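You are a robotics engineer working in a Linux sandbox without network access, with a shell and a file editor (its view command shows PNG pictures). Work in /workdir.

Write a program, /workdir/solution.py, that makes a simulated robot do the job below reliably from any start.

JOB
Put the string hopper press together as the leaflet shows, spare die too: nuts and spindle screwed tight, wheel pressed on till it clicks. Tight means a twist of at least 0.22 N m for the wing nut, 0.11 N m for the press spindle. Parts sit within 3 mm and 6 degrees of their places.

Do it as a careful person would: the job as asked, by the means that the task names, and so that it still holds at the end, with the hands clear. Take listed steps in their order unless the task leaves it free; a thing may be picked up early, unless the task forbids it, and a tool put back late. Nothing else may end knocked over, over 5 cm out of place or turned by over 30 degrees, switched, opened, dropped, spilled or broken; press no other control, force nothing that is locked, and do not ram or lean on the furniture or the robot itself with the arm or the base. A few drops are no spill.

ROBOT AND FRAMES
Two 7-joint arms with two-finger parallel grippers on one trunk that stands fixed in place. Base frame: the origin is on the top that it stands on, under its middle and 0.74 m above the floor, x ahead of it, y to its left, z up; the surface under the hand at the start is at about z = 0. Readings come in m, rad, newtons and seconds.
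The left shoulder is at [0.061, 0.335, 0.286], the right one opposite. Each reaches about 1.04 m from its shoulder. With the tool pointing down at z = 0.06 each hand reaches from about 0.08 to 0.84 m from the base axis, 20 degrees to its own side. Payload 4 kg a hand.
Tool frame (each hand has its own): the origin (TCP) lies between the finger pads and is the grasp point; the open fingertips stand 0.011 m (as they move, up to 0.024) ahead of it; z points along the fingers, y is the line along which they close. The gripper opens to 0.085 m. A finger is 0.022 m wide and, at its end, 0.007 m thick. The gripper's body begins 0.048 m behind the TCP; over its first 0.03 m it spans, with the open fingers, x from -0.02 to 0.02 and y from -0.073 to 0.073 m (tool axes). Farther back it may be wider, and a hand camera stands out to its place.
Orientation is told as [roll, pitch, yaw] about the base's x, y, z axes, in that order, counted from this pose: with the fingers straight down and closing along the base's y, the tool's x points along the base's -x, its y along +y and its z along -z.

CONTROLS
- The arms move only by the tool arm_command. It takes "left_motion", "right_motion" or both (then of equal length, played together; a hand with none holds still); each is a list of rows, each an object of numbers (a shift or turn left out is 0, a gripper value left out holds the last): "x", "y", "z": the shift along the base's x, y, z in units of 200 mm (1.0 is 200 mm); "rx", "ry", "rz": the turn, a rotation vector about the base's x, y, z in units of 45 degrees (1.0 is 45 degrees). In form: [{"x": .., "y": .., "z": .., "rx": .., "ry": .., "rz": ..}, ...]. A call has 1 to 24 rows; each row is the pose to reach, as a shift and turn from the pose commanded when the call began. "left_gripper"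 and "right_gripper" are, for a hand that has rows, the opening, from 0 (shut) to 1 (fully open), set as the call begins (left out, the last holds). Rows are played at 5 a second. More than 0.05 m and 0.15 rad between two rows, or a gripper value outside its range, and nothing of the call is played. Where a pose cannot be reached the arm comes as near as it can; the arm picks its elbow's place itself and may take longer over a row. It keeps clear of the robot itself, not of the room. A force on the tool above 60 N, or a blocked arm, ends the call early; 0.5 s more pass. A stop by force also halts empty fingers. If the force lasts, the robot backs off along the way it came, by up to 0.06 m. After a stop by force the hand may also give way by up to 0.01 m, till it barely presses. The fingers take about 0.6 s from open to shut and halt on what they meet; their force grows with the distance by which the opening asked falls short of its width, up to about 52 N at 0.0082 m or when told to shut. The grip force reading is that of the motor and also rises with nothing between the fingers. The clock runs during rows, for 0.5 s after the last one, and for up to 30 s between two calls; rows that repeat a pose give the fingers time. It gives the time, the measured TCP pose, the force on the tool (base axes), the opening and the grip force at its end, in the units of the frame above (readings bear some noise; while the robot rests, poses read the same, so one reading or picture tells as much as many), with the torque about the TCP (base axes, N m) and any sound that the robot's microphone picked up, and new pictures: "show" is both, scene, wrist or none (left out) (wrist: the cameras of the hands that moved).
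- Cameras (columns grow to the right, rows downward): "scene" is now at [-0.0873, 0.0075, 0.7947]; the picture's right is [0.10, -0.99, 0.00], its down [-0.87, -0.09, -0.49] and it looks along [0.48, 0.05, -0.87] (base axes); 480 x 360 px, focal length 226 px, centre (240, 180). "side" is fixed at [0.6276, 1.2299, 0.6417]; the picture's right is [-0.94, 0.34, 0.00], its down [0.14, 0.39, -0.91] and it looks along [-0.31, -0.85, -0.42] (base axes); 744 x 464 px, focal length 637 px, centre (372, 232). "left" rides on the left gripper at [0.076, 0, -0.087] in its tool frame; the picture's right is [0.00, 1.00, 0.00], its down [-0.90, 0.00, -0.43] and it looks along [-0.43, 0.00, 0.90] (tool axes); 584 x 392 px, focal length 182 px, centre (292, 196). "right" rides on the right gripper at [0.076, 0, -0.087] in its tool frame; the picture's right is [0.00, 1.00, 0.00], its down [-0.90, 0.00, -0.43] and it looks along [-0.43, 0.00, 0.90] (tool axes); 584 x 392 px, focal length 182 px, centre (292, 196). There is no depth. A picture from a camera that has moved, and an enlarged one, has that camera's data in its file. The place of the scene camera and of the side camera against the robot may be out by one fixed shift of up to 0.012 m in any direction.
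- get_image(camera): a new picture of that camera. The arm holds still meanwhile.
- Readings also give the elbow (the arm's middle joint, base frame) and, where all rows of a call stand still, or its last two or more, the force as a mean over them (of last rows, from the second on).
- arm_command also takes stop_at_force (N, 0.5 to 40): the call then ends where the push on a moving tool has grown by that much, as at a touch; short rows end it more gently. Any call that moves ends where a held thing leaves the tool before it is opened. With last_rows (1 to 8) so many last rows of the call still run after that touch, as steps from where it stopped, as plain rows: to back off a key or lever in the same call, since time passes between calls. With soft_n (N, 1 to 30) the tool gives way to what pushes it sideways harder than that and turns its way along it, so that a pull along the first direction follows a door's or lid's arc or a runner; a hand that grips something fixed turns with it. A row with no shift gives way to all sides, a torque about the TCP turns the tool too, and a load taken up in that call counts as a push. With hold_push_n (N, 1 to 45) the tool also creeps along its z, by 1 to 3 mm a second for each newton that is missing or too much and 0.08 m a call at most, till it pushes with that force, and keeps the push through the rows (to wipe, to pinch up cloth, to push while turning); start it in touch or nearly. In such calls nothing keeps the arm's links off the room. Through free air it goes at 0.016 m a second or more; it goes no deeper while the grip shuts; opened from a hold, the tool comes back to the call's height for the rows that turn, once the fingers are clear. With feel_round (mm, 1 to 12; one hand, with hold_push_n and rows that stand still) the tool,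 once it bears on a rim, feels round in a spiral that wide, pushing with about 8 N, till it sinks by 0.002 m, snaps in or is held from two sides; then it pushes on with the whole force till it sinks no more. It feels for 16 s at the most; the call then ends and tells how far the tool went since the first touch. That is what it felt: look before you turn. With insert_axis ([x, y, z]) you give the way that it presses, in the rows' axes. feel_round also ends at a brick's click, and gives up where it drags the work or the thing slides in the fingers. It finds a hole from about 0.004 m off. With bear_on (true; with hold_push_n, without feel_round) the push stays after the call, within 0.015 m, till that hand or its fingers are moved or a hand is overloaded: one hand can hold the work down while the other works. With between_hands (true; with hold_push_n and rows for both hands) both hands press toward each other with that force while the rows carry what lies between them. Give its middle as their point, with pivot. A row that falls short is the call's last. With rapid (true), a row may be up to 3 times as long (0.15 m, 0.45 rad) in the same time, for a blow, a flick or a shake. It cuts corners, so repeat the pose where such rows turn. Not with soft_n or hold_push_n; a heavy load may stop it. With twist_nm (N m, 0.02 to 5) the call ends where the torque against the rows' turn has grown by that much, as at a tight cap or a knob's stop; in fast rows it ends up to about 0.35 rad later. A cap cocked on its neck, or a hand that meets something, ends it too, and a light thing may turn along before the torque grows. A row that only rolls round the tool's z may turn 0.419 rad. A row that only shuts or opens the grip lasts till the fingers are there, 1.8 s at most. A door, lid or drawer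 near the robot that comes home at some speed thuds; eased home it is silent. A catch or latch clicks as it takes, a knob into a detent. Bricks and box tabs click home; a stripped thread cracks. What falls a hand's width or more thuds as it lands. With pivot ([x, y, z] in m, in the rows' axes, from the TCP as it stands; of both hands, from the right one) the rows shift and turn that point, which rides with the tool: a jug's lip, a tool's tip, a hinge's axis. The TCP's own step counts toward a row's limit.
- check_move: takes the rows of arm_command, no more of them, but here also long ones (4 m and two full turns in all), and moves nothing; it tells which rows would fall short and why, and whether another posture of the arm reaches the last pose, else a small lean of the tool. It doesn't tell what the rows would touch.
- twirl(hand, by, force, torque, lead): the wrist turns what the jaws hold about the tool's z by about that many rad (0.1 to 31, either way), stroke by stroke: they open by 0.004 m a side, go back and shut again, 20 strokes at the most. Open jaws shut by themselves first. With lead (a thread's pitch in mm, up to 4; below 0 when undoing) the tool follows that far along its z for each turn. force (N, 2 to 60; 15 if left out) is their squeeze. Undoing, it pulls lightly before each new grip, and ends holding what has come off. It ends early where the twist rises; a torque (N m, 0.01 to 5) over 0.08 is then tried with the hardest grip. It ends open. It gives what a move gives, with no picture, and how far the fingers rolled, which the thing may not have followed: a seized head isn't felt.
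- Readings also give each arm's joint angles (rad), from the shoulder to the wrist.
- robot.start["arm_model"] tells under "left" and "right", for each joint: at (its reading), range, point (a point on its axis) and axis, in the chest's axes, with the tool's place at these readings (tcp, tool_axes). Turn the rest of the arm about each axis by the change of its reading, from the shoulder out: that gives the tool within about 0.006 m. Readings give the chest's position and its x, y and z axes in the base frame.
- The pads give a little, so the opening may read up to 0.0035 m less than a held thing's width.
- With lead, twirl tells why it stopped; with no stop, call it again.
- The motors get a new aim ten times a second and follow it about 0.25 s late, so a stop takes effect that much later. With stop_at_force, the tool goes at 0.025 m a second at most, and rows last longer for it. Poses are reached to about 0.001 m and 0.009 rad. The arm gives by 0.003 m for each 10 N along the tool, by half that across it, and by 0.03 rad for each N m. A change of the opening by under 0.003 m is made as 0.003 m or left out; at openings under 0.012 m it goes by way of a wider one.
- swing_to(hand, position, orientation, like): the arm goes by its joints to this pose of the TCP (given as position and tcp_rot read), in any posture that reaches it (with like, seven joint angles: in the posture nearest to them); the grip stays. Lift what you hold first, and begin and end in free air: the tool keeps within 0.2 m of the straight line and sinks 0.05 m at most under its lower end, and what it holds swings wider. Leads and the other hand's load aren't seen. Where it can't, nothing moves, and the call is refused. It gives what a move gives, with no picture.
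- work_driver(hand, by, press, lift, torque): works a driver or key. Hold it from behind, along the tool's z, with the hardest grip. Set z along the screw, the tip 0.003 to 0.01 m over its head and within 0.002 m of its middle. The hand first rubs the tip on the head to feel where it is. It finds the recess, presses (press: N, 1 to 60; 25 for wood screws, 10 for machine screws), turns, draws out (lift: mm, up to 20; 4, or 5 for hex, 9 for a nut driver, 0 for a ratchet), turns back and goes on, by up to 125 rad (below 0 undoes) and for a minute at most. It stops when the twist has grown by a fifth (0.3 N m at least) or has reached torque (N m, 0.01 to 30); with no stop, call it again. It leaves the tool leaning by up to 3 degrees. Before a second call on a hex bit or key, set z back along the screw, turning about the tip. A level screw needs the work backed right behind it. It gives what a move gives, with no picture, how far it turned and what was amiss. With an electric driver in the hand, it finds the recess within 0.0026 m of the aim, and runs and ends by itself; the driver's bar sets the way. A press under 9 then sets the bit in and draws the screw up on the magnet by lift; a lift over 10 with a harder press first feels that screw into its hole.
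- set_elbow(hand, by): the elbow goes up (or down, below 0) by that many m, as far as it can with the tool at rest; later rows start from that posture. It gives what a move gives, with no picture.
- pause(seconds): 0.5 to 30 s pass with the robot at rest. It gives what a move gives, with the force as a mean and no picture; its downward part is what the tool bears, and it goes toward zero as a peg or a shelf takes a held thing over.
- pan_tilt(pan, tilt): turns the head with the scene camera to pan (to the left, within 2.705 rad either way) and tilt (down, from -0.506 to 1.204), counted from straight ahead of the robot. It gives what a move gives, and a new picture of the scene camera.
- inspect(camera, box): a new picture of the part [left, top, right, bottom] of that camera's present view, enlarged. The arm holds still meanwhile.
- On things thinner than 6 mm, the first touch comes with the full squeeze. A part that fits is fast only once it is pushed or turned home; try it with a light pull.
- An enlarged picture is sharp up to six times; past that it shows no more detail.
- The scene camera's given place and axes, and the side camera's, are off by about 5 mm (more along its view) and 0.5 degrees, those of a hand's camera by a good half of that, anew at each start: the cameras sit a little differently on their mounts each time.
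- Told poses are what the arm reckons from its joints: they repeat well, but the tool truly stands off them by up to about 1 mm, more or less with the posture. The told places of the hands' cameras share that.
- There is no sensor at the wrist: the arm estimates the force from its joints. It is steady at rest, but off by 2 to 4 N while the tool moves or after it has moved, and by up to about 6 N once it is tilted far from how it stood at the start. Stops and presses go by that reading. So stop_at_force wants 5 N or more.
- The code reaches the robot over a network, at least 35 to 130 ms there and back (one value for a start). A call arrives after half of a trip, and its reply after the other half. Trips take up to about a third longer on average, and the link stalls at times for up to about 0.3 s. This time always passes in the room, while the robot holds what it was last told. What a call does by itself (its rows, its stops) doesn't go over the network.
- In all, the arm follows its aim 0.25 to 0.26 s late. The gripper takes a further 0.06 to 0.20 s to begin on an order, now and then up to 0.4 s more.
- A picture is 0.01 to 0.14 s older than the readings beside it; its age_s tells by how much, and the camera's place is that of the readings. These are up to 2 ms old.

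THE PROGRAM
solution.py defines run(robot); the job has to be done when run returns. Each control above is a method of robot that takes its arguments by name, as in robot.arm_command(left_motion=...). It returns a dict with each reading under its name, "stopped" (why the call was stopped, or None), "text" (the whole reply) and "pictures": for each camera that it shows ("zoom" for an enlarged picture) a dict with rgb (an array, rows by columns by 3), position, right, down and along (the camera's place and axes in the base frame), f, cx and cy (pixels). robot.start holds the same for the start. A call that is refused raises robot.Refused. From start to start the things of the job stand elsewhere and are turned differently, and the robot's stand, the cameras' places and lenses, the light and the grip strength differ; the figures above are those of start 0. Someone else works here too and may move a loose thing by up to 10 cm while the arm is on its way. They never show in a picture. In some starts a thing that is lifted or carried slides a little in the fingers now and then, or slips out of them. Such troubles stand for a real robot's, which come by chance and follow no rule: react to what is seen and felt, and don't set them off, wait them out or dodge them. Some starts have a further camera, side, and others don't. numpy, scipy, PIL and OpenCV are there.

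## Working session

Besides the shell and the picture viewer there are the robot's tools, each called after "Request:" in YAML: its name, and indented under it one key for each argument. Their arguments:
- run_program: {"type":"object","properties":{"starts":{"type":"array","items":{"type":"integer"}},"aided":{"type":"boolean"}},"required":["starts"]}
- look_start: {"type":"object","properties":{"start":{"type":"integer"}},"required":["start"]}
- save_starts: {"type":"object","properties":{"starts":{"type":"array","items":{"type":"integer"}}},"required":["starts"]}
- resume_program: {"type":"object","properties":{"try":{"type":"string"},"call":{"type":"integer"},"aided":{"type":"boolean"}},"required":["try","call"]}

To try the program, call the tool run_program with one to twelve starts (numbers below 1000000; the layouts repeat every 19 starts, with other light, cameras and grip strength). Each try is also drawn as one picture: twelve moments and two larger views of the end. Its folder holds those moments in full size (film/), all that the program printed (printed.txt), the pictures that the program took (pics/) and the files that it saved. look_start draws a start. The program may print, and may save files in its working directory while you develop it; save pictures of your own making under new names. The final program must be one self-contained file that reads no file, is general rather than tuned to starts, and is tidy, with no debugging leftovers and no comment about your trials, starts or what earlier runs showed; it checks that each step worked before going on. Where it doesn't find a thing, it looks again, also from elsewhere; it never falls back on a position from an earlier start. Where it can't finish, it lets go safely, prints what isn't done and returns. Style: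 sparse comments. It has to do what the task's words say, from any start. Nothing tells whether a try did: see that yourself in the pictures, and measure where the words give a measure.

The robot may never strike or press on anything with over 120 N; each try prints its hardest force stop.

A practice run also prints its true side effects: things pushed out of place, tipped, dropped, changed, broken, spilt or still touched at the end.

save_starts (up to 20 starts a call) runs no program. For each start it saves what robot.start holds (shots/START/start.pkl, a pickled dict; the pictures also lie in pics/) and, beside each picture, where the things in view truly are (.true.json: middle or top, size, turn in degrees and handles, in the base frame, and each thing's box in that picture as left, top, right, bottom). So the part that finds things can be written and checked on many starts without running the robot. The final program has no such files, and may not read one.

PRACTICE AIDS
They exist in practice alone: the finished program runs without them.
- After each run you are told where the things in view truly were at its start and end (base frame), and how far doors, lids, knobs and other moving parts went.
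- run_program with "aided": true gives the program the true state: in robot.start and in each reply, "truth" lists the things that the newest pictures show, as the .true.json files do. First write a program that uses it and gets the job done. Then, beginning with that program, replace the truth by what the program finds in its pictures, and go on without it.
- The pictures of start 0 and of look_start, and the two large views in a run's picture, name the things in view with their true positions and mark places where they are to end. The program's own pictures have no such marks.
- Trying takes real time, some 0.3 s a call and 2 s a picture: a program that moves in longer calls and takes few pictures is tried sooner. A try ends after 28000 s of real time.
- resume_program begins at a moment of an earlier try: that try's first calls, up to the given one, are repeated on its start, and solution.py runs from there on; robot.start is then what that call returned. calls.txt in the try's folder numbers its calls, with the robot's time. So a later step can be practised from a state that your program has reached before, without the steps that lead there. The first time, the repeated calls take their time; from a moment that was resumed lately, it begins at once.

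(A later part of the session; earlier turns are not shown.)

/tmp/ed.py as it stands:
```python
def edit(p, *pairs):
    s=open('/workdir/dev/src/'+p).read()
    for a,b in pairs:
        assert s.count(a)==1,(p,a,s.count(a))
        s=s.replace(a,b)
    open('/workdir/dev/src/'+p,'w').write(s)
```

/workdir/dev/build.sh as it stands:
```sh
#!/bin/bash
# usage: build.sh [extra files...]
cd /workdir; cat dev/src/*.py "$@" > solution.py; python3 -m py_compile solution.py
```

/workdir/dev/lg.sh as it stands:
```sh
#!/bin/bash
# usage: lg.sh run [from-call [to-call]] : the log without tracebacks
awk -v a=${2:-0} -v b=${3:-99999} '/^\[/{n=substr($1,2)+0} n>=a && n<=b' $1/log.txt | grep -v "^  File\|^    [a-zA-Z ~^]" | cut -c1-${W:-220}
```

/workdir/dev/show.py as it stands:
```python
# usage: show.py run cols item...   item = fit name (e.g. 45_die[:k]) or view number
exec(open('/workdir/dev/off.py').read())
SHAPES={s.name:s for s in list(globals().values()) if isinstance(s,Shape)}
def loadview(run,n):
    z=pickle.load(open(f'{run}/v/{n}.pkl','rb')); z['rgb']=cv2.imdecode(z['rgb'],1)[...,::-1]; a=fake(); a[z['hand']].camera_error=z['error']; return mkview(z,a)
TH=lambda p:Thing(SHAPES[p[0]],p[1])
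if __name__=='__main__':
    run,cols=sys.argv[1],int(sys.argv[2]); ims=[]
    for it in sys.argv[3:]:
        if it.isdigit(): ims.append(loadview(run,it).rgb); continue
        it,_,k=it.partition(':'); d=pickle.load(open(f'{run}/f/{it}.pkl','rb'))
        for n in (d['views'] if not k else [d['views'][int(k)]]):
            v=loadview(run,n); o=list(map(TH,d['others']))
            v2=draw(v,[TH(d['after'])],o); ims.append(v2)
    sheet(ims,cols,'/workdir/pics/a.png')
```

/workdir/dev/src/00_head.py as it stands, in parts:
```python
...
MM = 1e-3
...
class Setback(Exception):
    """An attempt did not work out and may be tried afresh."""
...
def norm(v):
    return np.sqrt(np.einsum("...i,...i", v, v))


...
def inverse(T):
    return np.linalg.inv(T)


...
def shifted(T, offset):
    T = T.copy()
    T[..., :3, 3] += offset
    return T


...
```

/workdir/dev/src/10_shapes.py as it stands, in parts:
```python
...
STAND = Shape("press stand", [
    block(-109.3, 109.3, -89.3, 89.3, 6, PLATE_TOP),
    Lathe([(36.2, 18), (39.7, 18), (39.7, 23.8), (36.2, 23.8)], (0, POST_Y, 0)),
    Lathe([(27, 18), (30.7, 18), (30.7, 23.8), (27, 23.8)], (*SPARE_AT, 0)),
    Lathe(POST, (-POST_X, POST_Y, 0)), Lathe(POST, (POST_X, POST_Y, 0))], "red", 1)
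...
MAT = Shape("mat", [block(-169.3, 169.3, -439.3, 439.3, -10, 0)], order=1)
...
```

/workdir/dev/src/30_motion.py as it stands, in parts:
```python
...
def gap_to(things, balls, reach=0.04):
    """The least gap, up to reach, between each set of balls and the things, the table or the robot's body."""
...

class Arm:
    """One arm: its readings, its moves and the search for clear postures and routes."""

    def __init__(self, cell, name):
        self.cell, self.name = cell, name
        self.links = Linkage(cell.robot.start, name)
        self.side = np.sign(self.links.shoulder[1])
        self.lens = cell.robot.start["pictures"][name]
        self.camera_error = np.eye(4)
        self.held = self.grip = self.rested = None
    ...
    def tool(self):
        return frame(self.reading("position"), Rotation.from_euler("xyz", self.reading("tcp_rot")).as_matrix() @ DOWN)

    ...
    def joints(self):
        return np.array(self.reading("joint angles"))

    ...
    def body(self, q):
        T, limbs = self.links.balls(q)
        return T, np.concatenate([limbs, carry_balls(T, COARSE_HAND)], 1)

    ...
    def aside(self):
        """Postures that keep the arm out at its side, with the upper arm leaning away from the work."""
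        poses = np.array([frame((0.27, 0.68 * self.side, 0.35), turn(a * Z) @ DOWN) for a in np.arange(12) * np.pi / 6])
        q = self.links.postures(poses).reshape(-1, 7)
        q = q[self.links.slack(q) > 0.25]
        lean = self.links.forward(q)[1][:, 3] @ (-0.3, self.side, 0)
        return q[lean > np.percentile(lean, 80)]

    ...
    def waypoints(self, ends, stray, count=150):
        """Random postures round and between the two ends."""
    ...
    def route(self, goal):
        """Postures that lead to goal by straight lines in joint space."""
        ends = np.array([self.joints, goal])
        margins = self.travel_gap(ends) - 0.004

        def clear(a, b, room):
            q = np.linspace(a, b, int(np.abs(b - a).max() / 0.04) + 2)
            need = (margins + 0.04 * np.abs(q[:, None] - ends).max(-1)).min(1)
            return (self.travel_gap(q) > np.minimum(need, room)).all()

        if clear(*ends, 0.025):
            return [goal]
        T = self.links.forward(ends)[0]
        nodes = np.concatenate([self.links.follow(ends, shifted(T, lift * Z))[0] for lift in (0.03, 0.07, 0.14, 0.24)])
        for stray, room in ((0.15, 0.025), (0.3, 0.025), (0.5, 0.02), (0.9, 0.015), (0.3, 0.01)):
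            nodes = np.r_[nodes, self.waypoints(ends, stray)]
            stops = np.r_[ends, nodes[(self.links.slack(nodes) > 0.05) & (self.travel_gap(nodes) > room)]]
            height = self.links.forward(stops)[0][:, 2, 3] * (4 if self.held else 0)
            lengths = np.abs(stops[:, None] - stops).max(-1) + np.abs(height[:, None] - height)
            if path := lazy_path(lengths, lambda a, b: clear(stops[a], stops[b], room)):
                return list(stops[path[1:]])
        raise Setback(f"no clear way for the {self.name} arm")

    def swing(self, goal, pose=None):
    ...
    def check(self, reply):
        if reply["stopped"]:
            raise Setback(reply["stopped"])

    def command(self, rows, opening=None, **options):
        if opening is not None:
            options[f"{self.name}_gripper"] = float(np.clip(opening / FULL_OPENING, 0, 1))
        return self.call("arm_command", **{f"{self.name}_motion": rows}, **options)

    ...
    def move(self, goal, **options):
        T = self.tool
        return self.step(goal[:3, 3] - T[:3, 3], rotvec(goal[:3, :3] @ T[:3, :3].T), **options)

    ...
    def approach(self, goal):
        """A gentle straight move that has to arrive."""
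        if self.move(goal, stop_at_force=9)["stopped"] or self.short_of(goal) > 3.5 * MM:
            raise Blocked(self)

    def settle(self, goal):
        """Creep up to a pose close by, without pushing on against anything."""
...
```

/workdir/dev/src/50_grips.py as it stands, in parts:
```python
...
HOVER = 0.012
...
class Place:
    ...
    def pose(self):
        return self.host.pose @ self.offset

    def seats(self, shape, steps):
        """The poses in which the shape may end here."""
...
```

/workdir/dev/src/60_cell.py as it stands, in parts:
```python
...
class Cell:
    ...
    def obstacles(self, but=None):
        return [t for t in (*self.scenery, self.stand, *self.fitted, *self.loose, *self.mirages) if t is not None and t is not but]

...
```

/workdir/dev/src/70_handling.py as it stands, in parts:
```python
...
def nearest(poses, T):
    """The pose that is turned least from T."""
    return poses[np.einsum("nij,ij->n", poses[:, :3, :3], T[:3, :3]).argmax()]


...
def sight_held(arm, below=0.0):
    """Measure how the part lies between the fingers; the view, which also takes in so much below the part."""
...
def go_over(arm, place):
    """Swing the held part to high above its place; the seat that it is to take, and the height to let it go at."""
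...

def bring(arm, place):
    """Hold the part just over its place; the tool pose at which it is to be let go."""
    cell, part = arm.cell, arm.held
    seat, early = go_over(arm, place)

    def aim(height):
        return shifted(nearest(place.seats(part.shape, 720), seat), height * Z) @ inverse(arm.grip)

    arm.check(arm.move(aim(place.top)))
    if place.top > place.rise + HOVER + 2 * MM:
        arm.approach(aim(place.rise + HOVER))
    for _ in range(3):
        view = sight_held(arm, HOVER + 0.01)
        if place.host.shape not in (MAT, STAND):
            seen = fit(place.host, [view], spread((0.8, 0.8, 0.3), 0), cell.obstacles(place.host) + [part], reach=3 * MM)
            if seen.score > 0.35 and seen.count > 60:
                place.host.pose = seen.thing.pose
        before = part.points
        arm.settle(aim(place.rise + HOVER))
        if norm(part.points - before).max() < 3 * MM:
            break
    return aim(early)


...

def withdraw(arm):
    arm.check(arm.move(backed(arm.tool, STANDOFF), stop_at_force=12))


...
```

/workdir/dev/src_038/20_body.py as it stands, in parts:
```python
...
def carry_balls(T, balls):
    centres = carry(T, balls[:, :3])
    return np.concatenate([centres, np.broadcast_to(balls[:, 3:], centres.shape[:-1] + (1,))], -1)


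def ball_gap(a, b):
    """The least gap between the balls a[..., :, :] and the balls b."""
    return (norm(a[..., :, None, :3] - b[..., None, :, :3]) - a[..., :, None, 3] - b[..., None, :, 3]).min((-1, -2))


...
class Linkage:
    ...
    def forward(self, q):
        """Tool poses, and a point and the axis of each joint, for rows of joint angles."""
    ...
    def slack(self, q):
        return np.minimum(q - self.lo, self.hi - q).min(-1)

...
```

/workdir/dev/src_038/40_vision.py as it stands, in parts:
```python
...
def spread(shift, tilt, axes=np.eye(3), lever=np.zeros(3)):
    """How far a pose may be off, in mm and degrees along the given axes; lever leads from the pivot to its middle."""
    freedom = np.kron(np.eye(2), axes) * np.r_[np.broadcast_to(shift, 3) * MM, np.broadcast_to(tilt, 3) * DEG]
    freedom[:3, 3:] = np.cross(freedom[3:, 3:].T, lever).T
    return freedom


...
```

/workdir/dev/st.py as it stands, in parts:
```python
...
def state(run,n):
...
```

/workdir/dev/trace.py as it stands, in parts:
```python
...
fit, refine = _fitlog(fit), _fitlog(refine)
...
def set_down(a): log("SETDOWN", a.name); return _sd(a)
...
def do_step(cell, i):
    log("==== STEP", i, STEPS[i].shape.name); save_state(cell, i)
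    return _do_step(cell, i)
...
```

```bash
cd /workdir; cat dev/st.py; cat dev/src/20_body.py; W=170 dev/lg.sh runs/039_start56 510 530 | grep "arm_c\|  swing [lr]" | cut -c1-170; ls runs/039_start56/s | tr '\n' ' '
```

```text
exec(open('/workdir/dev/show.py').read().split("if __name__")[0])
def state(run,n):
    st=pickle.load(open(f'{run}/s/{n}.pkl','rb'))
    class R: start=st['start']
    cell=Cell(R()); cell.readings=st['readings']
    cell.stand,cell.scenery,cell.loose,cell.fitted=TH(st['stand']),*(list(map(TH,st[k])) for k in ('scenery','loose','fitted'))
    cell.mat,cell.socket=cell.scenery[:2]; cell.busy={a for a in cell.arms if a.name in st['busy']}
    for a,(e,h,g) in zip(cell.arms,st['arms']): a.camera_error,a.held,a.grip=e,h and TH(h),g
    return cell,st['todo']

# -------------------------------------------------------- the robot's body

CAMERA_AT = np.array([0.076, 0, -0.087])
CAMERA_AXES = turn(-25.5 * DEG * Y) @ turn(90 * DEG * Z)
FULL_OPENING = 0.085
JOINT_MARGIN = 0.1


def chain(a, b, radius, step=None):
    a, b = np.array(a, float), np.array(b, float)
    n = int(np.ceil(norm(b - a) / (step or 1.1 * radius))) + 1
    return np.c_[np.linspace(a, b, n), np.full(n, radius)]


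def fingertip(opening):
    """How far the fingertips stand ahead of the TCP."""
    return np.sqrt(0.0575 ** 2 - (opening / 2 - 0.0057) ** 2) - 0.033


@cache
def _hand_balls(opening_mm):
    y, tip = opening_mm / 2, fingertip(opening_mm * MM) / MM
    share = opening_mm * MM / FULL_OPENING
    knuckle, driver = (y + 25.5, tip - 51), (55.5 + 6.6 * share, -64 - 23.6 * share)
    finger = [chain((-9, y + 2, tip - 2), (9, y + 2, tip - 2), 2, 6), chain((-9, y + 5, tip - 2), (9, y + 5, tip - 2), 2, 9),
              chain((-7.5, y + 3.5, tip - 7), (7.5, y + 3.5, tip - 7), 3.5, 7.5)]
    for s in (-1, 1):
        finger += [chain((5 * s, y + 6.5, tip - 13), (5 * s, y + 6.5, tip - 36), 6.5, 8),
                   chain((10 * s, y + 9, tip - 45), (10 * s, 16, -75), 9, 16),
                   chain((6 * s, *knuckle), (6 * s, *driver), 9, 14)]
    finger = np.concatenate(finger + [chain((0, y + 14, tip - 47), (0, *knuckle), 10), chain((0, *driver), (0, 31, -84), 11, 16)])
    body = [chain((0, -14, -69), (0, 14, -69), 20, 14), chain((0, 0, -124), (0, 0, -310), 44, 35),
            *(chain((x, -18, -109), (x, 18, -109), 19, 18) for x in (-20, 20)),
            *(chain((-44, y, -95), (-44, y, -112), 15, 17) for y in (-8, 8)),
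            chain((45, 0, -119), (70, 0, -108), 9, 25), chain((82, 0, -100), (82, 0, -100), 20),
            chain((62, -36, -156), (62, 36, -156), 21, 24)]
    return np.concatenate([finger, finger * [1, -1, 1, 1], *body]) * MM


def hand_balls(opening):
    """Balls (x, y, z, radius) in the tool frame that make up a hand."""
    return _hand_balls(int(round(np.clip(opening, 0, FULL_OPENING) / MM)))


def wary_hand(opening):
    """The hand's balls with a margin that grows from the fingertips backwards."""
    balls = hand_balls(opening).copy()
    balls[:, 3] += np.clip(0.05 * (fingertip(opening) - balls[:, 2]), 0.6 * MM, 7 * MM)
    return balls


def before_camera(balls):
    return balls[(balls[:, 0] < 0.03) & (balls[:, 2] > -0.1)]


def carry_balls(T, balls):
    centres = carry(T, balls[:, :3])
    return np.concatenate([centres, np.broadcast_to(balls[:, 3:], centres.shape[:-1] + (1,))], -1)


def ball_gap(a, b):
    """The least gap between the balls a[..., :, :] and the balls b."""
    return (norm(a[..., :, None, :3] - b[..., None, :, :3]) - a[..., :, None, 3] - b[..., None, :, 3]).min((-1, -2))


def behind(balls, points, eye):
    """Whether the balls hide each point from the eye."""
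    rays, offsets = unit(points - eye), balls[:, :3] - eye
    ahead = rays @ offsets.T
    covered = (offsets ** 2).sum(1) - ahead ** 2 < (balls[:, 3] + 1.2 * MM) ** 2
    return (covered & (ahead > 0) & (ahead < norm(points - eye)[:, None] + 3 * MM)).any(1)


TRUNK = np.concatenate([
    chain((0, 0, 0), (0, 0, 0.045), 0.06), chain((0, 0, 0.1), (-0.16, 0, 0.75), 0.035),
    *(chain((-0.1, y, 0.095), (0.07, y, 0.095), 0.025) for y in (-0.015, 0.015)),
    chain((-0.1, -0.05, 0.79), (-0.1, 0.05, 0.79), 0.07)])
COLUMNS = {hand: chain((0.06, y, 0), (0.06, y, 0.286), 0.053, 0.03) for hand, y in zip(HANDS, (0.33, -0.33))}
BODY = np.concatenate([TRUNK, *COLUMNS.values()])


def wrap(a):
    return (a + np.pi) % (2 * np.pi) - np.pi


def zyz(R):
    """Both sets of z-y-z angles of rotations R, stacked on a new last-but-one axis."""
    a = np.stack([np.arctan2(R[..., 1, 2], R[..., 0, 2]), np.arccos(np.clip(R[..., 2, 2], -1, 1)),
                  np.arctan2(R[..., 2, 1], -R[..., 2, 0])], -1)
    return np.stack([a, wrap(a * [1, -1, 1] + [np.pi, 0, np.pi])], -2)


class Linkage:
    """Kinematics of one arm."""

    def __init__(self, start, hand):
        model, axes, origin = start["arm_model"][hand], np.array(start["chest axes"]).T, np.array(start["chest position"])
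        self.at = np.array(model["at"])
        self.lo, self.hi = np.array(model["range"]).T
        self.points = np.array(model["point"]) @ axes.T + origin
        self.axes = unit(np.array(model["axis"]) @ axes.T)
        self.cross = np.array([np.cross(np.eye(3), a) for a in self.axes])
        self.tool = frame(axes @ model["tcp"] + origin, turn(rotvec(axes @ np.array(model["tool_axes"]).T)))
        tool, points, axes = (a[0] for a in self.forward(np.zeros((1, 7))))
        self.signs = np.sign(axes.sum(1))
        self.tool_at_zero = tool[:3, :3]
        self.shoulder = np.r_[points[0, :2], points[1, 2]]
        self.upper, self.fore, self.wrist = np.diff([*points[[1, 3, 5], 2], tool[2, 3]])

    def forward(self, q):
        """Tool poses, and a point and the axis of each joint, for rows of joint angles."""
        R, t = np.tile(np.eye(3), (len(q), 1, 1)), np.zeros((len(q), 3))
        points, axes = np.empty((2, len(q), 7, 3))
        for j, K in enumerate(self.cross):
            points[:, j], axes[:, j] = R @ self.points[j] + t, R @ self.axes[j]
            a = (q[:, j] - self.at[j])[:, None, None]
            R = R @ (np.eye(3) + np.sin(a) * K + (1 - np.cos(a)) * (K @ K))
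            t = points[:, j] - R @ self.points[j]
        T = np.tile(np.eye(4), (len(q), 1, 1))
        T[:, :3, :3], T[:, :3, 3] = R, t
        return T @ self.tool, points, axes

    def follow(self, q, goal, rounds=6):
        """The least change of each row of q that brings the tool to goal, and the miss."""
        for _ in range(rounds):
            T, points, axes = self.forward(q)
            miss = np.c_[goal[..., :3, 3] - T[:, :3, 3], 0.3 * rotvec(goal[..., :3, :3] @ T[:, :3, :3].transpose(0, 2, 1))]
            J = np.concatenate([np.cross(axes, T[:, None, :3, 3] - points), 0.3 * axes], 2)
            step = (J @ np.linalg.solve(J.transpose(0, 2, 1) @ J + 1e-4 * np.eye(6), miss[..., None]))[..., 0]
            q = q + step / np.maximum(1, np.abs(step).max(1) / 0.4)[:, None]
        return q, norm(miss)

    def postures(self, T, n=24):
        """Rough joint angles for tool poses T, all round the elbow's circle: (poses, 4n, 7), NaN if out of reach."""
        span = T[:, :3, 3] - self.wrist * T[:, :3, 2] - self.shoulder
        length, way = norm(span)[:, None, None], unit(span)[:, None]
        cosine = (self.upper ** 2 + length ** 2 - self.fore ** 2) / (2 * self.upper * length)
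        sine = np.sqrt(np.where(np.abs(cosine) < 1, 1 - cosine ** 2, np.nan))
        side = unit(np.cross(way, Z + 1e-6 * X))
        a = np.linspace(-0.62 * np.pi, 0.62 * np.pi, n)[None, :, None]
        upper = cosine * way + sine * (np.cos(a) * np.cross(side, way) + np.sin(a) * side)
        fore = (span[:, None] - self.upper * upper) / self.fore
        hinge = unit(np.cross(upper, fore))
        at_elbow = np.stack([np.cross(hinge, fore), hinge, fore], -2)
        q = np.empty((len(T), n, 2, 2, 7))
        q[..., :3] = zyz(np.stack([np.cross(hinge, upper), hinge, upper], -1))[:, :, :, None]
        q[..., 3] = angle_between(upper, fore)[:, :, None, None]
        q[..., 4:] = zyz(at_elbow @ (T[:, None, :3, :3] @ self.tool_at_zero.T))[:, :, None]
        return q.reshape(len(T), -1, 7) * self.signs

    def slack(self, q):
        return np.minimum(q - self.lo, self.hi - q).min(-1)

    def balls(self, q):
        """Tool poses and the balls of upper arm and forearm."""
        T, points, _ = self.forward(q)
        t = np.linspace(0, 1, 9)[1:, None]
        limbs = [points[:, a, None] + t * (points[:, b] - points[:, a])[:, None] for a, b in ((1, 3), (3, 5))]
        return T, np.concatenate([np.concatenate(limbs, 1), np.full((len(q), 16, 1), 0.055)], -1)

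[510 t=883]     arm_c r [ -0.   -0.  -21.9   0.    0.    0. ] {'stop_at_force': 10} -> [181.2 -84.7 203.8] F [-5.9 -0.3  8.3] T [ 4. 27. 46.] o 12.5 ff 41.1 j7 -0.607  
[511 t=884]     arm_c r [0 0 0 0 0 0] {'right_gripper': 0.276} -> [181.2 -84.7 203.8] F [-5.1 -1.5  0.3] T [ 3. 31. 44.] o 23.2 ff 0.1 j7 -0.606  
[512 t=887]     arm_c r [-59.9  -4.    0.5   0.    0.    0. ] {'stop_at_force': 12} -> [120.8 -88.5 201. ] F [-5.2 -1.7 -1.3] T [ 11. -16.  34.] o 23.2 ff 0.1 j7 -0.518  
[514 t=889]     arm_c l [0 0 0 0 0 0] {'left_gripper': 0.588} -> [260.1 666.2 358.3] F [1.3 0.9 0.8] T [-29.  -1.  -3.] o 50.4 ff 0.1 j7 0.829  
[515 t=893]     arm_c l [0 0 0 0 0 0] {'left_gripper': 0.588} -> [260.1 666.2 358.3] F [1.3 0.9 0.8] T [-29.   0.  -3.] o 50.4 ff 0.2 j7 0.829  
[517 t=894]     swing r   -> [ 112.1 -113.5  252.5] F [-7.2 -1.8 -1.4] T [  9. -16.  25.] o 23.2 ff 0.0 j7 -0.48  
[519 t=895]     arm_c l [0 0 0 0 0 0] {'left_gripper': 0.588} -> [260.1 666.2 358.2] F [1.5 0.8 0.8] T [-29.   1.  -3.] o 50.4 ff 0.1 j7 0.829  
[520 t=899]     arm_c l [0 0 0 0 0 0] {'left_gripper': 0.588} -> [260.1 666.2 358.3] F [1.5 0.7 0.8] T [-27.   3.  -4.] o 50.4 ff 0.1 j7 0.829  
[521 t=903]     arm_c l [0 0 0 0 0 0] {'left_gripper': 0.588} -> [260.1 666.2 358.2] F [1.1 0.9 0.8] T [-30.  -4.  -4.] o 50.4 ff 0.1 j7 0.829  
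[522 t=907]     arm_c l [0 0 0 0 0 0] {'left_gripper': 0.588} -> [260.1 666.2 358.2] F [1.5 0.8 0.8] T [-28.   2.  -3.] o 50.4 ff 0.1 j7 0.829  
[523 t=910]     arm_c l [0 0 0 0 0 0] {'left_gripper': 0.588} -> [260.1 666.2 358.2] F [1.3 0.8 0.6] T [-28.  -1.  -3.] o 50.4 ff 0.1 j7 0.829  
[524 t=914]     swing r   -> [  68.7 -146.   330.1] F [-3.3 -1.4 -1.5] T [ 12. -43.  12.] o 23.2 ff 0.0 j7 0.127  
[525 t=916]     swing r   -> [ 281.2 -252.2  409.1] F [-2.5 -1.3  0.5] T [ 10. -28.  20.] o 23.2 ff 0.0 j7 0.091  
[526 t=919]     swing r   -> [ 243.4 -637.6  355.3] F [-0.6  1.3 -0.3] T [ 1. 13.  0.] o 23.2 ff 0.2 j7 -0.009  
[527 t=921]     swing r   -> [ 282.7 -674.5  358.8] F [-1.1  0.2 -0.1] T [  2. -14. -12.] o 23.2 ff 0.1 j7 -0.246  
[528 t=923]     swing l   -> [390.4 272.3 437.7] F [ 0.2 -0.1  0.6] T [  0. -18.  -1.] o 50.4 ff 0.0 j7 0.878  
[529 t=926]     swing l   -> [199.  -66.  266.7] F [0.6 0.5 0.9] T [-21. -12.  -4.] o 50.4 ff 0.0 j7 0.913  
118.pkl 139.pkl 161.pkl 186.pkl 210.pkl 233.pkl 258.pkl 281.pkl 32.pkl 416.pkl 424.pkl 467.pkl 514.pkl 518.pkl 519.pkl 52.pkl 520.pkl 521.pkl 522.pkl 619.pkl 625.pkl 634.pkl 649.pkl 650.pkl 651.pkl 699.pkl 78.pkl 97.pkl 
```

```bash
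cd /workdir; for r in runs/03[689]_*; do grep -B2 -A3 "no clear way" $r/log.txt | grep -v "^--" | grep -B2 -A3 "no clear" | cut -c1-150 | grep -v "==== STEP" | sed "s|^|${r:5:11} |" | head -7; done | head -90
```

```text
036_start41 [123 t=203] plan short spacer regrips 1 cpu 5.7 mat [309.7 406.7  10. ] left 4.34 w 22 z [-1.0, 0.0, -0.0] at [20.3  0.  27. ]
036_start41 [124 t=210]     arm_c l [0 0 0 0 0 0] {'left_gripper': 0.471} -> [326.4 -71.8 103.2] F [ 3.3  0.6 -0.9] T [20. 36. -4.] o 40.4 ff 0.0 j7 -2.62  
036_start41 [124 t=210] !!!! SETBACK no clear way for the left arm
036_start41 [124 t=210] plan short spacer regrips 0 cpu 0.3 None
036_start41 [124 t=210] plan short spacer regrips 1 cpu 5.6 mat [309.7 406.7  10. ] left 4.34 w 22 z [-1.0, 0.0, -0.0] at [20.3  0.  27. ]
036_start41 [125 t=218]     arm_c l [0 0 0 0 0 0] {'left_gripper': 0.471} -> [326.4 -71.8 103.2] F [ 3.4  0.6 -0.8] T [20. 39. -5.] o 40.4 ff 0.0 j7 -2.62  
036_start41 [125 t=218] !!!! SETBACK no clear way for the left arm
036_start42 [156 t=252] plan noodle die regrips 0 cpu 0.3 barrel bracket [360.   55.5  67.6] right 3.01 w 59 z [-0.26, 0.0, -0.97] at [ 4.   0.  29.8]
036_start42 [157 t=254]     arm_c r [0 0 0 0 0 0] {'right_gripper': 0.906} -> [358.8  56.3 140.2] F [ 0.  -0.5 -2.6] T [ -6.   5. -23.] o 77.5 ff 0.1 j7 -1.445  
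036_start42 [157 t=254] !!!! SETBACK no clear way for the right arm
036_start42 [157 t=254] plan noodle die regrips 0 cpu 0.3 barrel bracket [360.   55.5  67.6] right 3.02 w 59 z [-0.26, 0.0, -0.97] at [ 4.   0.  29.8]
036_start42 [158 t=256]     arm_c r [0 0 0 0 0 0] {'right_gripper': 0.906} -> [358.8  56.3 140.2] F [ 0.  -0.4 -2.6] T [ -7.   4. -23.] o 77.5 ff 0.0 j7 -1.445  
036_start43 [75 t=133]     arm_c l [ 0.  0. 60.  0.  0.  0.]  -> [411.1 460.9 107.1] F [-0.5 -0.1 -0.9] T [  1.   7. -19.] o 4.1 ff 40.7 j7 -1.272  
036_start43 [76 t=133] sight_held catch dish [76] score 0.56 n 712 d [ 0.9 -1.5  0.8] r [ 1.9 -0.7  0.6] at [412.1 517.   78. ] tilt 11.5
036_start43 [76 t=133] !!!! SETBACK no clear way for the left arm
036_start43 [77 t=136]     arm_c l [0. 0. 0. 0. 0. 0.] {'stop_at_force': 15} -> [411.6 461.1 106.8] F [-0.1 -0.6 -0.7] T [ -5.   8. -26.] o 4.1 ff 40.6 j7 -1.272 
036_start43 [77 t=136] !!!! SETBACK no clear way for the left arm
036_start43 [78 t=139]     arm_c l [0. 0. 0. 0. 0. 0.] {'stop_at_force': 15} -> [411.6 461.  106.8] F [-0.1 -0.6 -0.7] T [ -4.   8. -27.] o 4.1 ff 40.7 j7 -1.272 
036_start43 [79 t=140]     swing l   -> [411.7 461.8 137.4] F [ 1.6  0.  -1.3] T [-18.  26.  -3.] o 4.1 ff 40.9 j7 -1.19  
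036_start44 [68 t=114]     arm_c l [ 0.  0. 60.  0.  0.  0.]  -> [487.1 464.5 110.2] F [ 0.3 -0.7  0.5] T [-17.   4. -28.] o 4.4 ff 37.1 j7 -1.087  
036_start44 [69 t=114] sight_held catch dish [69] score 0.53 n 697 d [-0.2 -0.6  1.1] r [ 1.6  0.1 -0.1] at [502.7 516.5  78.4] tilt 14.8
036_start44 [69 t=114] !!!! SETBACK no clear way for the left arm
036_start44 [70 t=117]     arm_c l [0. 0. 0. 0. 0. 0.] {'stop_at_force': 15} -> [487.3 464.6 109.8] F [ 0.2 -0.7  0.5] T [-18.   4. -29.] o 4.4 ff 36.4 j7 -1.089 
036_start44 [70 t=117] !!!! SETBACK no clear way for the left arm
036_start44 [71 t=120]     arm_c l [0. 0. 0. 0. 0. 0.] {'stop_at_force': 15} -> [487.3 464.6 109.8] F [ 0.3 -0.7  0.5] T [-18.   3. -27.] o 4.4 ff 37.2 j7 -1.089 
036_start44 [72 t=121]     swing l   -> [464.5 465.9 124.3] F [ 0.6 -0.2  1.4] T [-17.  18. -19.] o 4.4 ff 36.8 j7 -1.14  
036_start45 [108 t=180] plan short spacer regrips 0 cpu 1.1 press stand [435.9 100.9  27.9] left 1.93 w 22 z [0.64, 0.0, -0.77] at [-10.4   0.   39.5]
036_start45 [109 t=182]     arm_c l [0 0 0 0 0 0] {'left_gripper': 0.471} -> [315.4  85.2 112.6] F [ 1.2  0.2 -2.2] T [-20.  15.  -5.] o 40.0 ff 0.0 j7 -1.002  
036_start45 [109 t=182] !!!! SETBACK no clear way for the left arm
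036_start45 [109 t=182] plan short spacer regrips 0 cpu 1.1 press stand [435.9 100.9  27.9] left 1.93 w 22 z [0.64, 0.0, -0.77] at [-10.4   0.   39.5]
036_start45 [110 t=185]     arm_c l [0 0 0 0 0 0] {'left_gripper': 0.471} -> [315.4  85.2 112.6] F [ 1.3  0.  -2.2] T [-18.  15.  -6.] o 40.0 ff 0.0 j7 -1.002  
036_start45 [110 t=185] !!!! SETBACK no clear way for the left arm
036_start45 [110 t=185] plan short spacer regrips 0 cpu 1.1 press stand [435.9 100.9  27.9] left 1.93 w 22 z [0.64, 0.0, -0.77] at [-10.4   0.   39.5]
039_start56 [513 t=887] upright wing nut score 0.60 n 294 d [-0.4 -1.1  1.2] foot 175.2 yaw 90 tilt 0.2
039_start56 [514 t=889]     arm_c l [0 0 0 0 0 0] {'left_gripper': 0.588} -> [260.1 666.2 358.3] F [1.3 0.9 0.8] T [-29.  -1.  -3.] o 50.4 ff 0.1 j7 0.829  
039_start56 [514 t=889] !!!! SETBACK no clear way for the right arm
039_start56 [515 t=893]     arm_c l [0 0 0 0 0 0] {'left_gripper': 0.588} -> [260.1 666.2 358.3] F [1.3 0.9 0.8] T [-29.   0.  -3.] o 50.4 ff 0.2 j7 0.829  
039_start56 [515 t=893] !!!! SETBACK swing_to was refused: it found no way there; nothing moved
039_start56 [519 t=895]     arm_c l [0 0 0 0 0 0] {'left_gripper': 0.588} -> [260.1 666.2 358.2] F [1.5 0.8 0.8] T [-29.   1.  -3.] o 50.4 ff 0.1 j7 0.829  
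039_start56 [519 t=895] !!!! SETBACK no clear way for the right arm
039_start57 [483 t=842]     arm_c l [ 0.  0. 60.  0.  0.  0.]  -> [ 227.2 -131.6   97.2] F [-0.1  1.7 -1.1] T [-21. -24.  12.] o 12.7 ff 40.0 j7 0.635  
039_start57 [483 t=842] SETDOWN left
039_start57 [483 t=842] !!!! SETBACK no clear way for the left arm
039_start57 [484 t=847]     arm_c l [0. 0. 0. 0. 0. 0.] {'stop_at_force': 15} -> [ 227.1 -131.7   97.4] F [ 0.   1.9 -1. ] T [-22. -22.  12.] o 12.7 ff 40.4 j7 0.
039_start57 [484 t=847] HANDOVER from left w 12 at [ 475.  -142.3  309.7] z [[0.04, -1.0, -0.08], [0.12, 0.97, -0.19]]
039_start62 [111 t=198] plan short spacer cpu 0.7 from [ 97.9 450.2  10.8] to press stand [286.4 104.1  28. ] left 3.89 w 22 z [-0.77, 0.0, -0.64] at [15.5  0.  3
039_start62 [112 t=200]     arm_c l [0 0 0 0 0 0] {'left_gripper': 0.471} -> [239.3 -69.9 102.6] F [4.7 2.1 0.3] T [-32.  31. -10.] o 39.5 ff 0.1 j7 -2.637  
039_start62 [112 t=200] !!!! SETBACK no clear way for the left arm
039_start62 [112 t=200] plan short spacer cpu 0.6 from [ 97.9 450.2  10.8] to press stand [286.4 104.1  28. ] left 3.94 w 22 z [0.77, 0.0, -0.64] at [-15.5   0.  
039_start62 [113 t=205]     arm_c l [0 0 0 0 0 0] {'left_gripper': 0.471} -> [239.3 -69.9 102.6] F [4.8 2.  0.3] T [-31.  31.  -9.] o 39.5 ff 0.0 j7 -2.637  
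039_start62 [568 t=958]     swing r   -> [ 501.4 -313.8  312.5] F [0.5 1.7 0.5] T [-13.  18.   0.] o 49.7 ff 0.1 j7 -1.838  
039_start62 [569 t=962]     swing r   -> [ 259.9 -666.1  358.7] F [ 0.5  0.1 -0.4] T [ 2.  8. -6.] o 49.7 ff 0.1 j7 -1.754  
```

```bash
cd /workdir; dev/build.sh dev/trace.py; cat > /tmp/r1.py <<'E'
exec(open('/workdir/dev/st.py').read())
import time,glob
cases=[('039_start56',514,1),('039_start56',519,1),('039_start56',649,0),('039_start62',112,0),('039_start62',569,0),('039_start57',483,0)]
for run,n,i in cases:
    try: cell,step=state('runs/'+run,n)
    except Exception as e: print(run,n,'none',[p.split('/')[-1] for p in glob.glob(f'runs/{run}/s/*')]); continue
    arm=cell.arms[i]; q=arm.joints[None]; things=cell.obstacles()
    balls, other = arm.body(q)[1], arm.other.body(arm.other.joints[None])[1][0]
    print(run,n,'q',q.round(2),'hand',gap_to(things, carry_balls(arm.links.forward(q)[0], arm.balls)).round(3),'limbs',(gap_to(things, balls[:, 3:16], 0.05) - 0.01).round(3),'self',ball_gap(balls[:, 16:20], balls[:, :8]).round(3),'other',ball_gap(balls, other).round(3),'slack',arm.links.slack(q).round(2))
    ok=[];t=time.time()
    for k in range(4):
        try: ok.append(len(arm.route(arm.aside[norm(arm.aside - arm.joints).argmin()])))
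        except Setback: ok.append(0)
    print('   park',ok,round((time.time()-t)/4,1))
E
python3 /tmp/r1.py; W=170 dev/lg.sh runs/039_start56 644 655 | cut -c1-170;  W=170 dev/lg.sh runs/039_start62 566 574 | cut -c1-170
```

```text
039_start56 514 q [[ 2.57  1.    0.2   2.22 -2.39 -1.4  -0.52]] hand [0.019] limbs [0.04] self [0.121] other [0.337] slack [0.31]
   park [0, 0, 0, 0] 3.0
039_start56 519 q [[ 2.62  0.84  0.18  2.28 -2.44 -1.5  -0.48]] hand [0.04] limbs [0.04] self [0.08] other [0.351] slack [0.25]
   park [0, 3, 0, 3] 2.0
039_start56 649 q [[ 1.35  0.8  -0.59  1.62  0.71  1.1   0.54]] hand [0.037] limbs [0.04] self [0.309] other [0.107] slack [0.91]
   park [3, 2, 3, 3] 0.2
039_start62 112 q [[ 1.62  0.82 -0.09  1.82  0.97  1.18 -2.64]] hand [0.036] limbs [0.019] self [0.278] other [0.126] slack [0.42]
   park [3, 2, 3, 3] 0.1
039_start62 569 q [[-1.9   0.67 -1.66  1.45  0.68  1.72 -0.71]] hand [0.04] limbs [0.04] self [0.212] other [0.607] slack [0.33]
   park [1, 1, 1, 1] 0.0
039_start57 483 q [[ 1.76  0.77  0.85  1.71 -0.67  0.93  0.64]] hand [0.036] limbs [0.034] self [0.343] other [0.168] slack [0.82]
   park [2, 2, 2, 2] 0.1
[644 t=1169] sight_loose press spindle [644] score 0.53 n 351 d [-0.5  0.  -0.1] r [0.  0.  0.6] at [  70.9 -133.2   15.4] tilt 90.0
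[645 t=1170]     arm_c l [  5.    1.4 -20.1   0.   -0.1   0.5] {'stop_at_force': 9} -> [  68.6 -134.5   26.4] F [-0.3 -0.7  1.5] T [-6. -1.  3.] o 82.5 ff 0.1 j7 0.469  
[646 t=1171]     arm_c l [-0.4  0.2 -0.3  0.  -0.1  0.4]  -> [  68.5 -134.4   26.2] F [0.5 0.1 1.5] T [-17.   0.   3.] o 82.5 ff 0.1 j7 0.464  
[647 t=1173]     arm_c l [0 0 0 0 0 0] {'left_gripper': 0.0} -> [  68.5 -134.5   26.2] F [0.5 0.4 1.8] T [-22.  -2.   6.] o 64.0 ff 40.4 j7 0.464  
[648 t=1174]     arm_c l [ 0.  0. 60.  0.  0.  0.]  -> [  67.9 -134.6   86.1] F [-2.6  0.1 -2.2] T [ -7. -52. -22.] o 64.0 ff 40.4 j7 0.538  
[649 t=1174] sight_held press spindle [649] score 0.56 n 332 d [ 0.6  0.2 -0.7] r [-0.9 -0.1 -0.5] at [  69.5 -133.4   75.8] tilt 89.3
[649 t=1174] !!!! SETBACK no clear way for the left arm
[650 t=1180]     arm_c l [0. 0. 0. 0. 0. 0.] {'stop_at_force': 15} -> [  68.2 -134.7   85.9] F [-2.6 -0.1 -1.9] T [ -4. -50. -20.] o 64.0 ff 40.6 j7 0.538  
[650 t=1180] SETDOWN left
[650 t=1180] !!!! SETBACK no clear way for the left arm
[651 t=1186]     arm_c l [0. 0. 0. 0. 0. 0.] {'stop_at_force': 15} -> [  68.2 -134.7   85.9] F [-2.6 -0.4 -2.1] T [ -1. -52. -19.] o 64.0 ff 40.7 j7 0.538  
[651 t=1186] ==== STEP 13 press spindle
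[651 t=1186] HANDOVER from left w 30 at [ 364.  -237.6  193.3] z [[-0.2, -0.64, -0.74], [-0.07, 0.97, -0.22]]
[652 t=1188]     swing l   -> [ 149.4 -159.3  182.2] F [-0.1  1.1  1. ] T [-21. -13.  -4.] o 64.0 ff 40.5 j7 0.274  
[653 t=1191]     swing l   -> [ 364.  -237.1  192.8] F [ 1.   0.8 -0.1] T [-20. -22. -10.] o 64.0 ff 40.6 j7 -0.335  
[654 t=1191] sight_held press spindle [654] score 0.55 n 329 d [-1.1 -0.1 -0.1] r [0.  0.2 0. ] at [ 361.5 -244.   185.4] tilt 47.1
[655 t=1192]     arm_c r [0 0 0 0 0 0] {'right_gripper': 0.515} -> [ 282.7 -674.5  358.3] F [-0.6  0.6 -0.2] T [-6.  9. 14.] o 44.0 ff 0.1 j7 -1.281  
[566 t=952] upright wing nut score 0.68 n 305 d [ 0.4 -0.   0.5] foot 166.5 yaw 17 tilt 0.0
[566 t=952] ==== STEP 13 press spindle
[566 t=952] plan press spindle cpu 0.6 from [  95.  -140.1   15. ] to top bridge [291.7  24.7 161.5] left 2.75 w 30 z [-0.77, 0.0, -0.64] at [12.1  0.  54.1]
[567 t=954]     arm_c l [0 0 0 0 0 0] {'left_gripper': 0.562} -> [260.1 667.  358.3] F [ 1.8 -0.1  0. ] T [ 3. 26.  5.] o 47.6 ff 0.1 j7 -0.712  
[568 t=958]     swing r   -> [ 501.4 -313.8  312.5] F [0.5 1.7 0.5] T [-13.  18.   0.] o 49.7 ff 0.1 j7 -1.838  
[569 t=962]     swing r   -> [ 259.9 -666.1  358.7] F [ 0.5  0.1 -0.4] T [ 2.  8. -6.] o 49.7 ff 0.1 j7 -1.754  
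[569 t=962] !!!! SETBACK no clear way for the left arm
[569 t=962] ==== STEP 13 press spindle
[569 t=962] plan press spindle cpu 0.6 from [  95.  -140.1   15. ] to top bridge [291.7  24.7 161.5] left 2.77 w 30 z [-0.94, 0.0, -0.34] at [14.8  0.  49.4]
[570 t=966]     arm_c l [0 0 0 0 0 0] {'left_gripper': 0.562} -> [260.  667.  358.3] F [1.9 0.  0.1] T [ 2. 27.  4.] o 47.6 ff 0.1 j7 -0.712  
[571 t=971]     swing l   -> [433.9 248.1 276.9] F [1.6 0.  0. ] T [ 3. 18. -1.] o 47.6 ff 0.0 j7 -0.342  
[572 t=975]     swing l   -> [118.2 -23.4 210.2] F [ 1.6 -0.5  0. ] T [15. 19. 13.] o 47.6 ff 0.1 j7 -0.052  
[573 t=977]     swing l   -> [  59.5 -154.5   86.3] F [ 2.7  0.9 -0.2] T [-7. 39. 11.] o 47.6 ff 0.0 j7 0.504  
[574 t=977] sight_loose press spindle [574] score 0.41 n 377 d [ 1.2  0.8 -0.2] r [-0.   0.   0.7] at [  96.2 -139.3   14.7] tilt 90.0
```

```bash
cd /workdir; rm -rf dev/src_039; cp -r dev/src dev/src_039; cat /tmp/ed.py; python3 - <<'E'
exec(open('/tmp/ed.py').read())
edit('30_motion.py',
('''class Arm:
    """One arm''','''def tree_path(ends, targets, clear):
    """A path between the ends by way of trees that grow from both, toward the targets and toward each other; or None."""
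    trees = [[[end]] for end in ends]

    def grow(tree, target):
        path = tree[norm(np.array([p[-1] for p in tree]) - target).argmin()]
        for q in np.linspace(path[-1], target, int(norm(target - path[-1]) / 0.2) + 2)[1:]:
            if not clear(path[-1], q):
                break
            tree.append(path := path + [q])
        return path

    for i, target in enumerate(targets):
        one = grow(trees[i % 2], target)
        other = grow(trees[1 - i % 2], one[-1])
        if np.allclose(one[-1], other[-1]):
            path, corners = (one + other[::-1])[::-1 if i % 2 else 1], [0]
            while corners[-1] < len(path) - 1:
                at = corners[-1]
                corners.append(next((j for j in range(len(path) - 1, at + 1, -1) if clear(path[at], path[j])), at + 1))
            return [path[j] for j in corners[1:]]
    return None


class Arm:
    """One arm'''),
('''        for stray, room in ((0.15, 0.025), (0.3, 0.025), (0.5, 0.02), (0.9, 0.015), (0.3, 0.01)):''','''        for stray, room in ((0.15, 0.025), (0.3, 0.025), (0.5, 0.02)):'''),
('''        raise Setback(f"no clear way for the {self.name} arm")
''','''        for room in (0.02, 0.012):
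            targets = self.rng.permutation(np.concatenate([self.waypoints(ends, stray) for stray in (0.15, 0.3, 0.6, 0.9)]))
            if path := tree_path(ends, targets[self.links.slack(targets) > 0.05], lambda a, b: clear(a, b, room)):
                return path
        raise Setback(f"no clear way for the {self.name} arm")
'''))
E
dev/build.sh dev/trace.py; cat > /tmp/r2.py <<'E'
exec(open('/workdir/dev/st.py').read())
import time,glob
class Stop(Exception): pass
def sw(self,goal,pose=None):
    ok=[];t=time.time()
    for k in range(4):
        try: ok.append(len(self.route(goal)))
        except Setback: ok.append(0)
    print('   ',self.name,ok,round((time.time()-t)/4,1),flush=True); raise Stop
Arm.swing=sw; Arm.jaws=lambda *a:None
for run,n in [('039_start56',514),('039_start56',519),('039_start56',649),('039_start62',112),('039_start62',569),('039_start57',483)]:
    cell,step=state('runs/'+run,n); print(run,n)
    for a in cell.arms: a.rested=a.held.pose[:3,:3] if a.held else None
    try:
        if cell.holder: set_down(cell.holder)
        else: do_step(cell,step)
    except Stop: pass
E
cd /tmp && mkdir -p scratch && cd scratch && sed -i "s#'runs/'#'/workdir/runs/'#" /tmp/r2.py && python3 /tmp/r2.py
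```

```text
def edit(p, *pairs):
    s=open('/workdir/dev/src/'+p).read()
    for a,b in pairs:
        assert s.count(a)==1,(p,a,s.count(a))
        s=s.replace(a,b)
    open('/workdir/dev/src/'+p,'w').write(s)
039_start56 514
    right [3, 4, 3, 3] 1.4
039_start56 519
    right [2, 3, 2, 3] 1.5
039_start56 649
    left [3, 2, 2, 4] 2.5
039_start62 112
    left [3, 4, 4, 3] 2.2
039_start62 569
    left [0, 4, 0, 0] 5.3
039_start57 483
    left [2, 2, 2, 3] 2.1
```

```bash
cd /workdir; python3 - <<'E'
exec(open('/tmp/ed.py').read())
s=open('dev/src/70_handling.py').read()
a=s.index('def bring(arm, place):'); b=s.index('def withdraw(arm):')
new='''def line_up(arm, place, aim):
    """Hold the part just over its place, by sight of both; aim gives the tool pose for a height over the seat."""
    cell, part = arm.cell, arm.held
    for _ in range(3):
        view = sight_held(arm, HOVER + 0.01)
        if place.host.shape not in (MAT, STAND):
            seen = fit(place.host, [view], spread((0.8, 0.8, 0.3), 0), cell.obstacles(place.host) + [part], reach=3 * MM)
            if seen.score > 0.35 and seen.count > 60:
                place.host.pose = seen.thing.pose
        before = part.points
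        arm.settle(aim(place.rise + HOVER))
        if norm(part.points - before).max() < 3 * MM:
            break


def lower(arm, level, near_enough, searches):
    """Push the tool down to that level, feeling round for the hole so many times; whether it got there."""
    for search in range(1 + searches):
        if search:
            arm.command([{}], hold_push_n=10, feel_round=4, insert_axis=[0, 0, -1])
        arm.step((level - arm.tool[2, 3] - 1 * MM) * Z, stop_at_force=10)
        if arm.tool[2, 3] < level + near_enough:
            return True
    return False


def insert(arm, place):
    """Take the held part down into its place. One that catches may have slid in the fingers, so it is lined up anew."""
    part = arm.held
    seat, early = go_over(arm, place)

    def aim(height):
        return shifted(nearest(place.seats(part.shape, 720), seat), height * Z) @ inverse(arm.grip)

    arm.check(arm.move(aim(place.top)))
    if place.top > place.rise + HOVER + 2 * MM:
        arm.approach(aim(place.rise + HOVER))
    for searches in (0, 0, 0) if part.shape in CROSSBARS else (0, 1, 2):
        line_up(arm, place, aim)
        height = arm.tool[2, 3]
        if lower(arm, aim(early)[2, 3], (10 if place.host.shape is MAT else 2.5) * MM, searches):
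            return
        arm.check(arm.step((height - arm.tool[2, 3]) * Z, speed=0.06))
    raise Setback(f"the {part.shape.name} does not go down into its place")


'''
s=s[:a]+new+s[b:]
open('dev/src/70_handling.py','w').write(s)
E
grep -n "def put" -A16 dev/src/70_handling.py; grep -n "BRACKET, BRIDGE" dev/src/*.py
```

```text
185:def put(arm, place):
186-    """Set the held part in its place; it is loose until it has been checked."""
187-    part, width = arm.held, arm.opening
188-    end = bring(arm, place)
189-    seat = nearest(place.seats(part.shape, 720), part.pose)
190-    try:
191-        lower(arm, end, (10 if place.host.shape is MAT else 2.5) * MM)
192-    except Astray:
193-        pass  # What slips out this low may well have dropped into its place.
194-    part.pose = seat
195-    arm.cell.loose.append(part)
196-    let_go(arm, width)
197-
198-
199-def set_down(arm):
200-    """Put what the arm holds on the mat, if it can be as it lay before; at worst, on whatever is below."""
201-    cell, part = arm.cell, arm.held
dev/src/50_grips.py:37:        n = 2 if shape in (BRACKET, BRIDGE) and self.host.shape is STAND else steps
```

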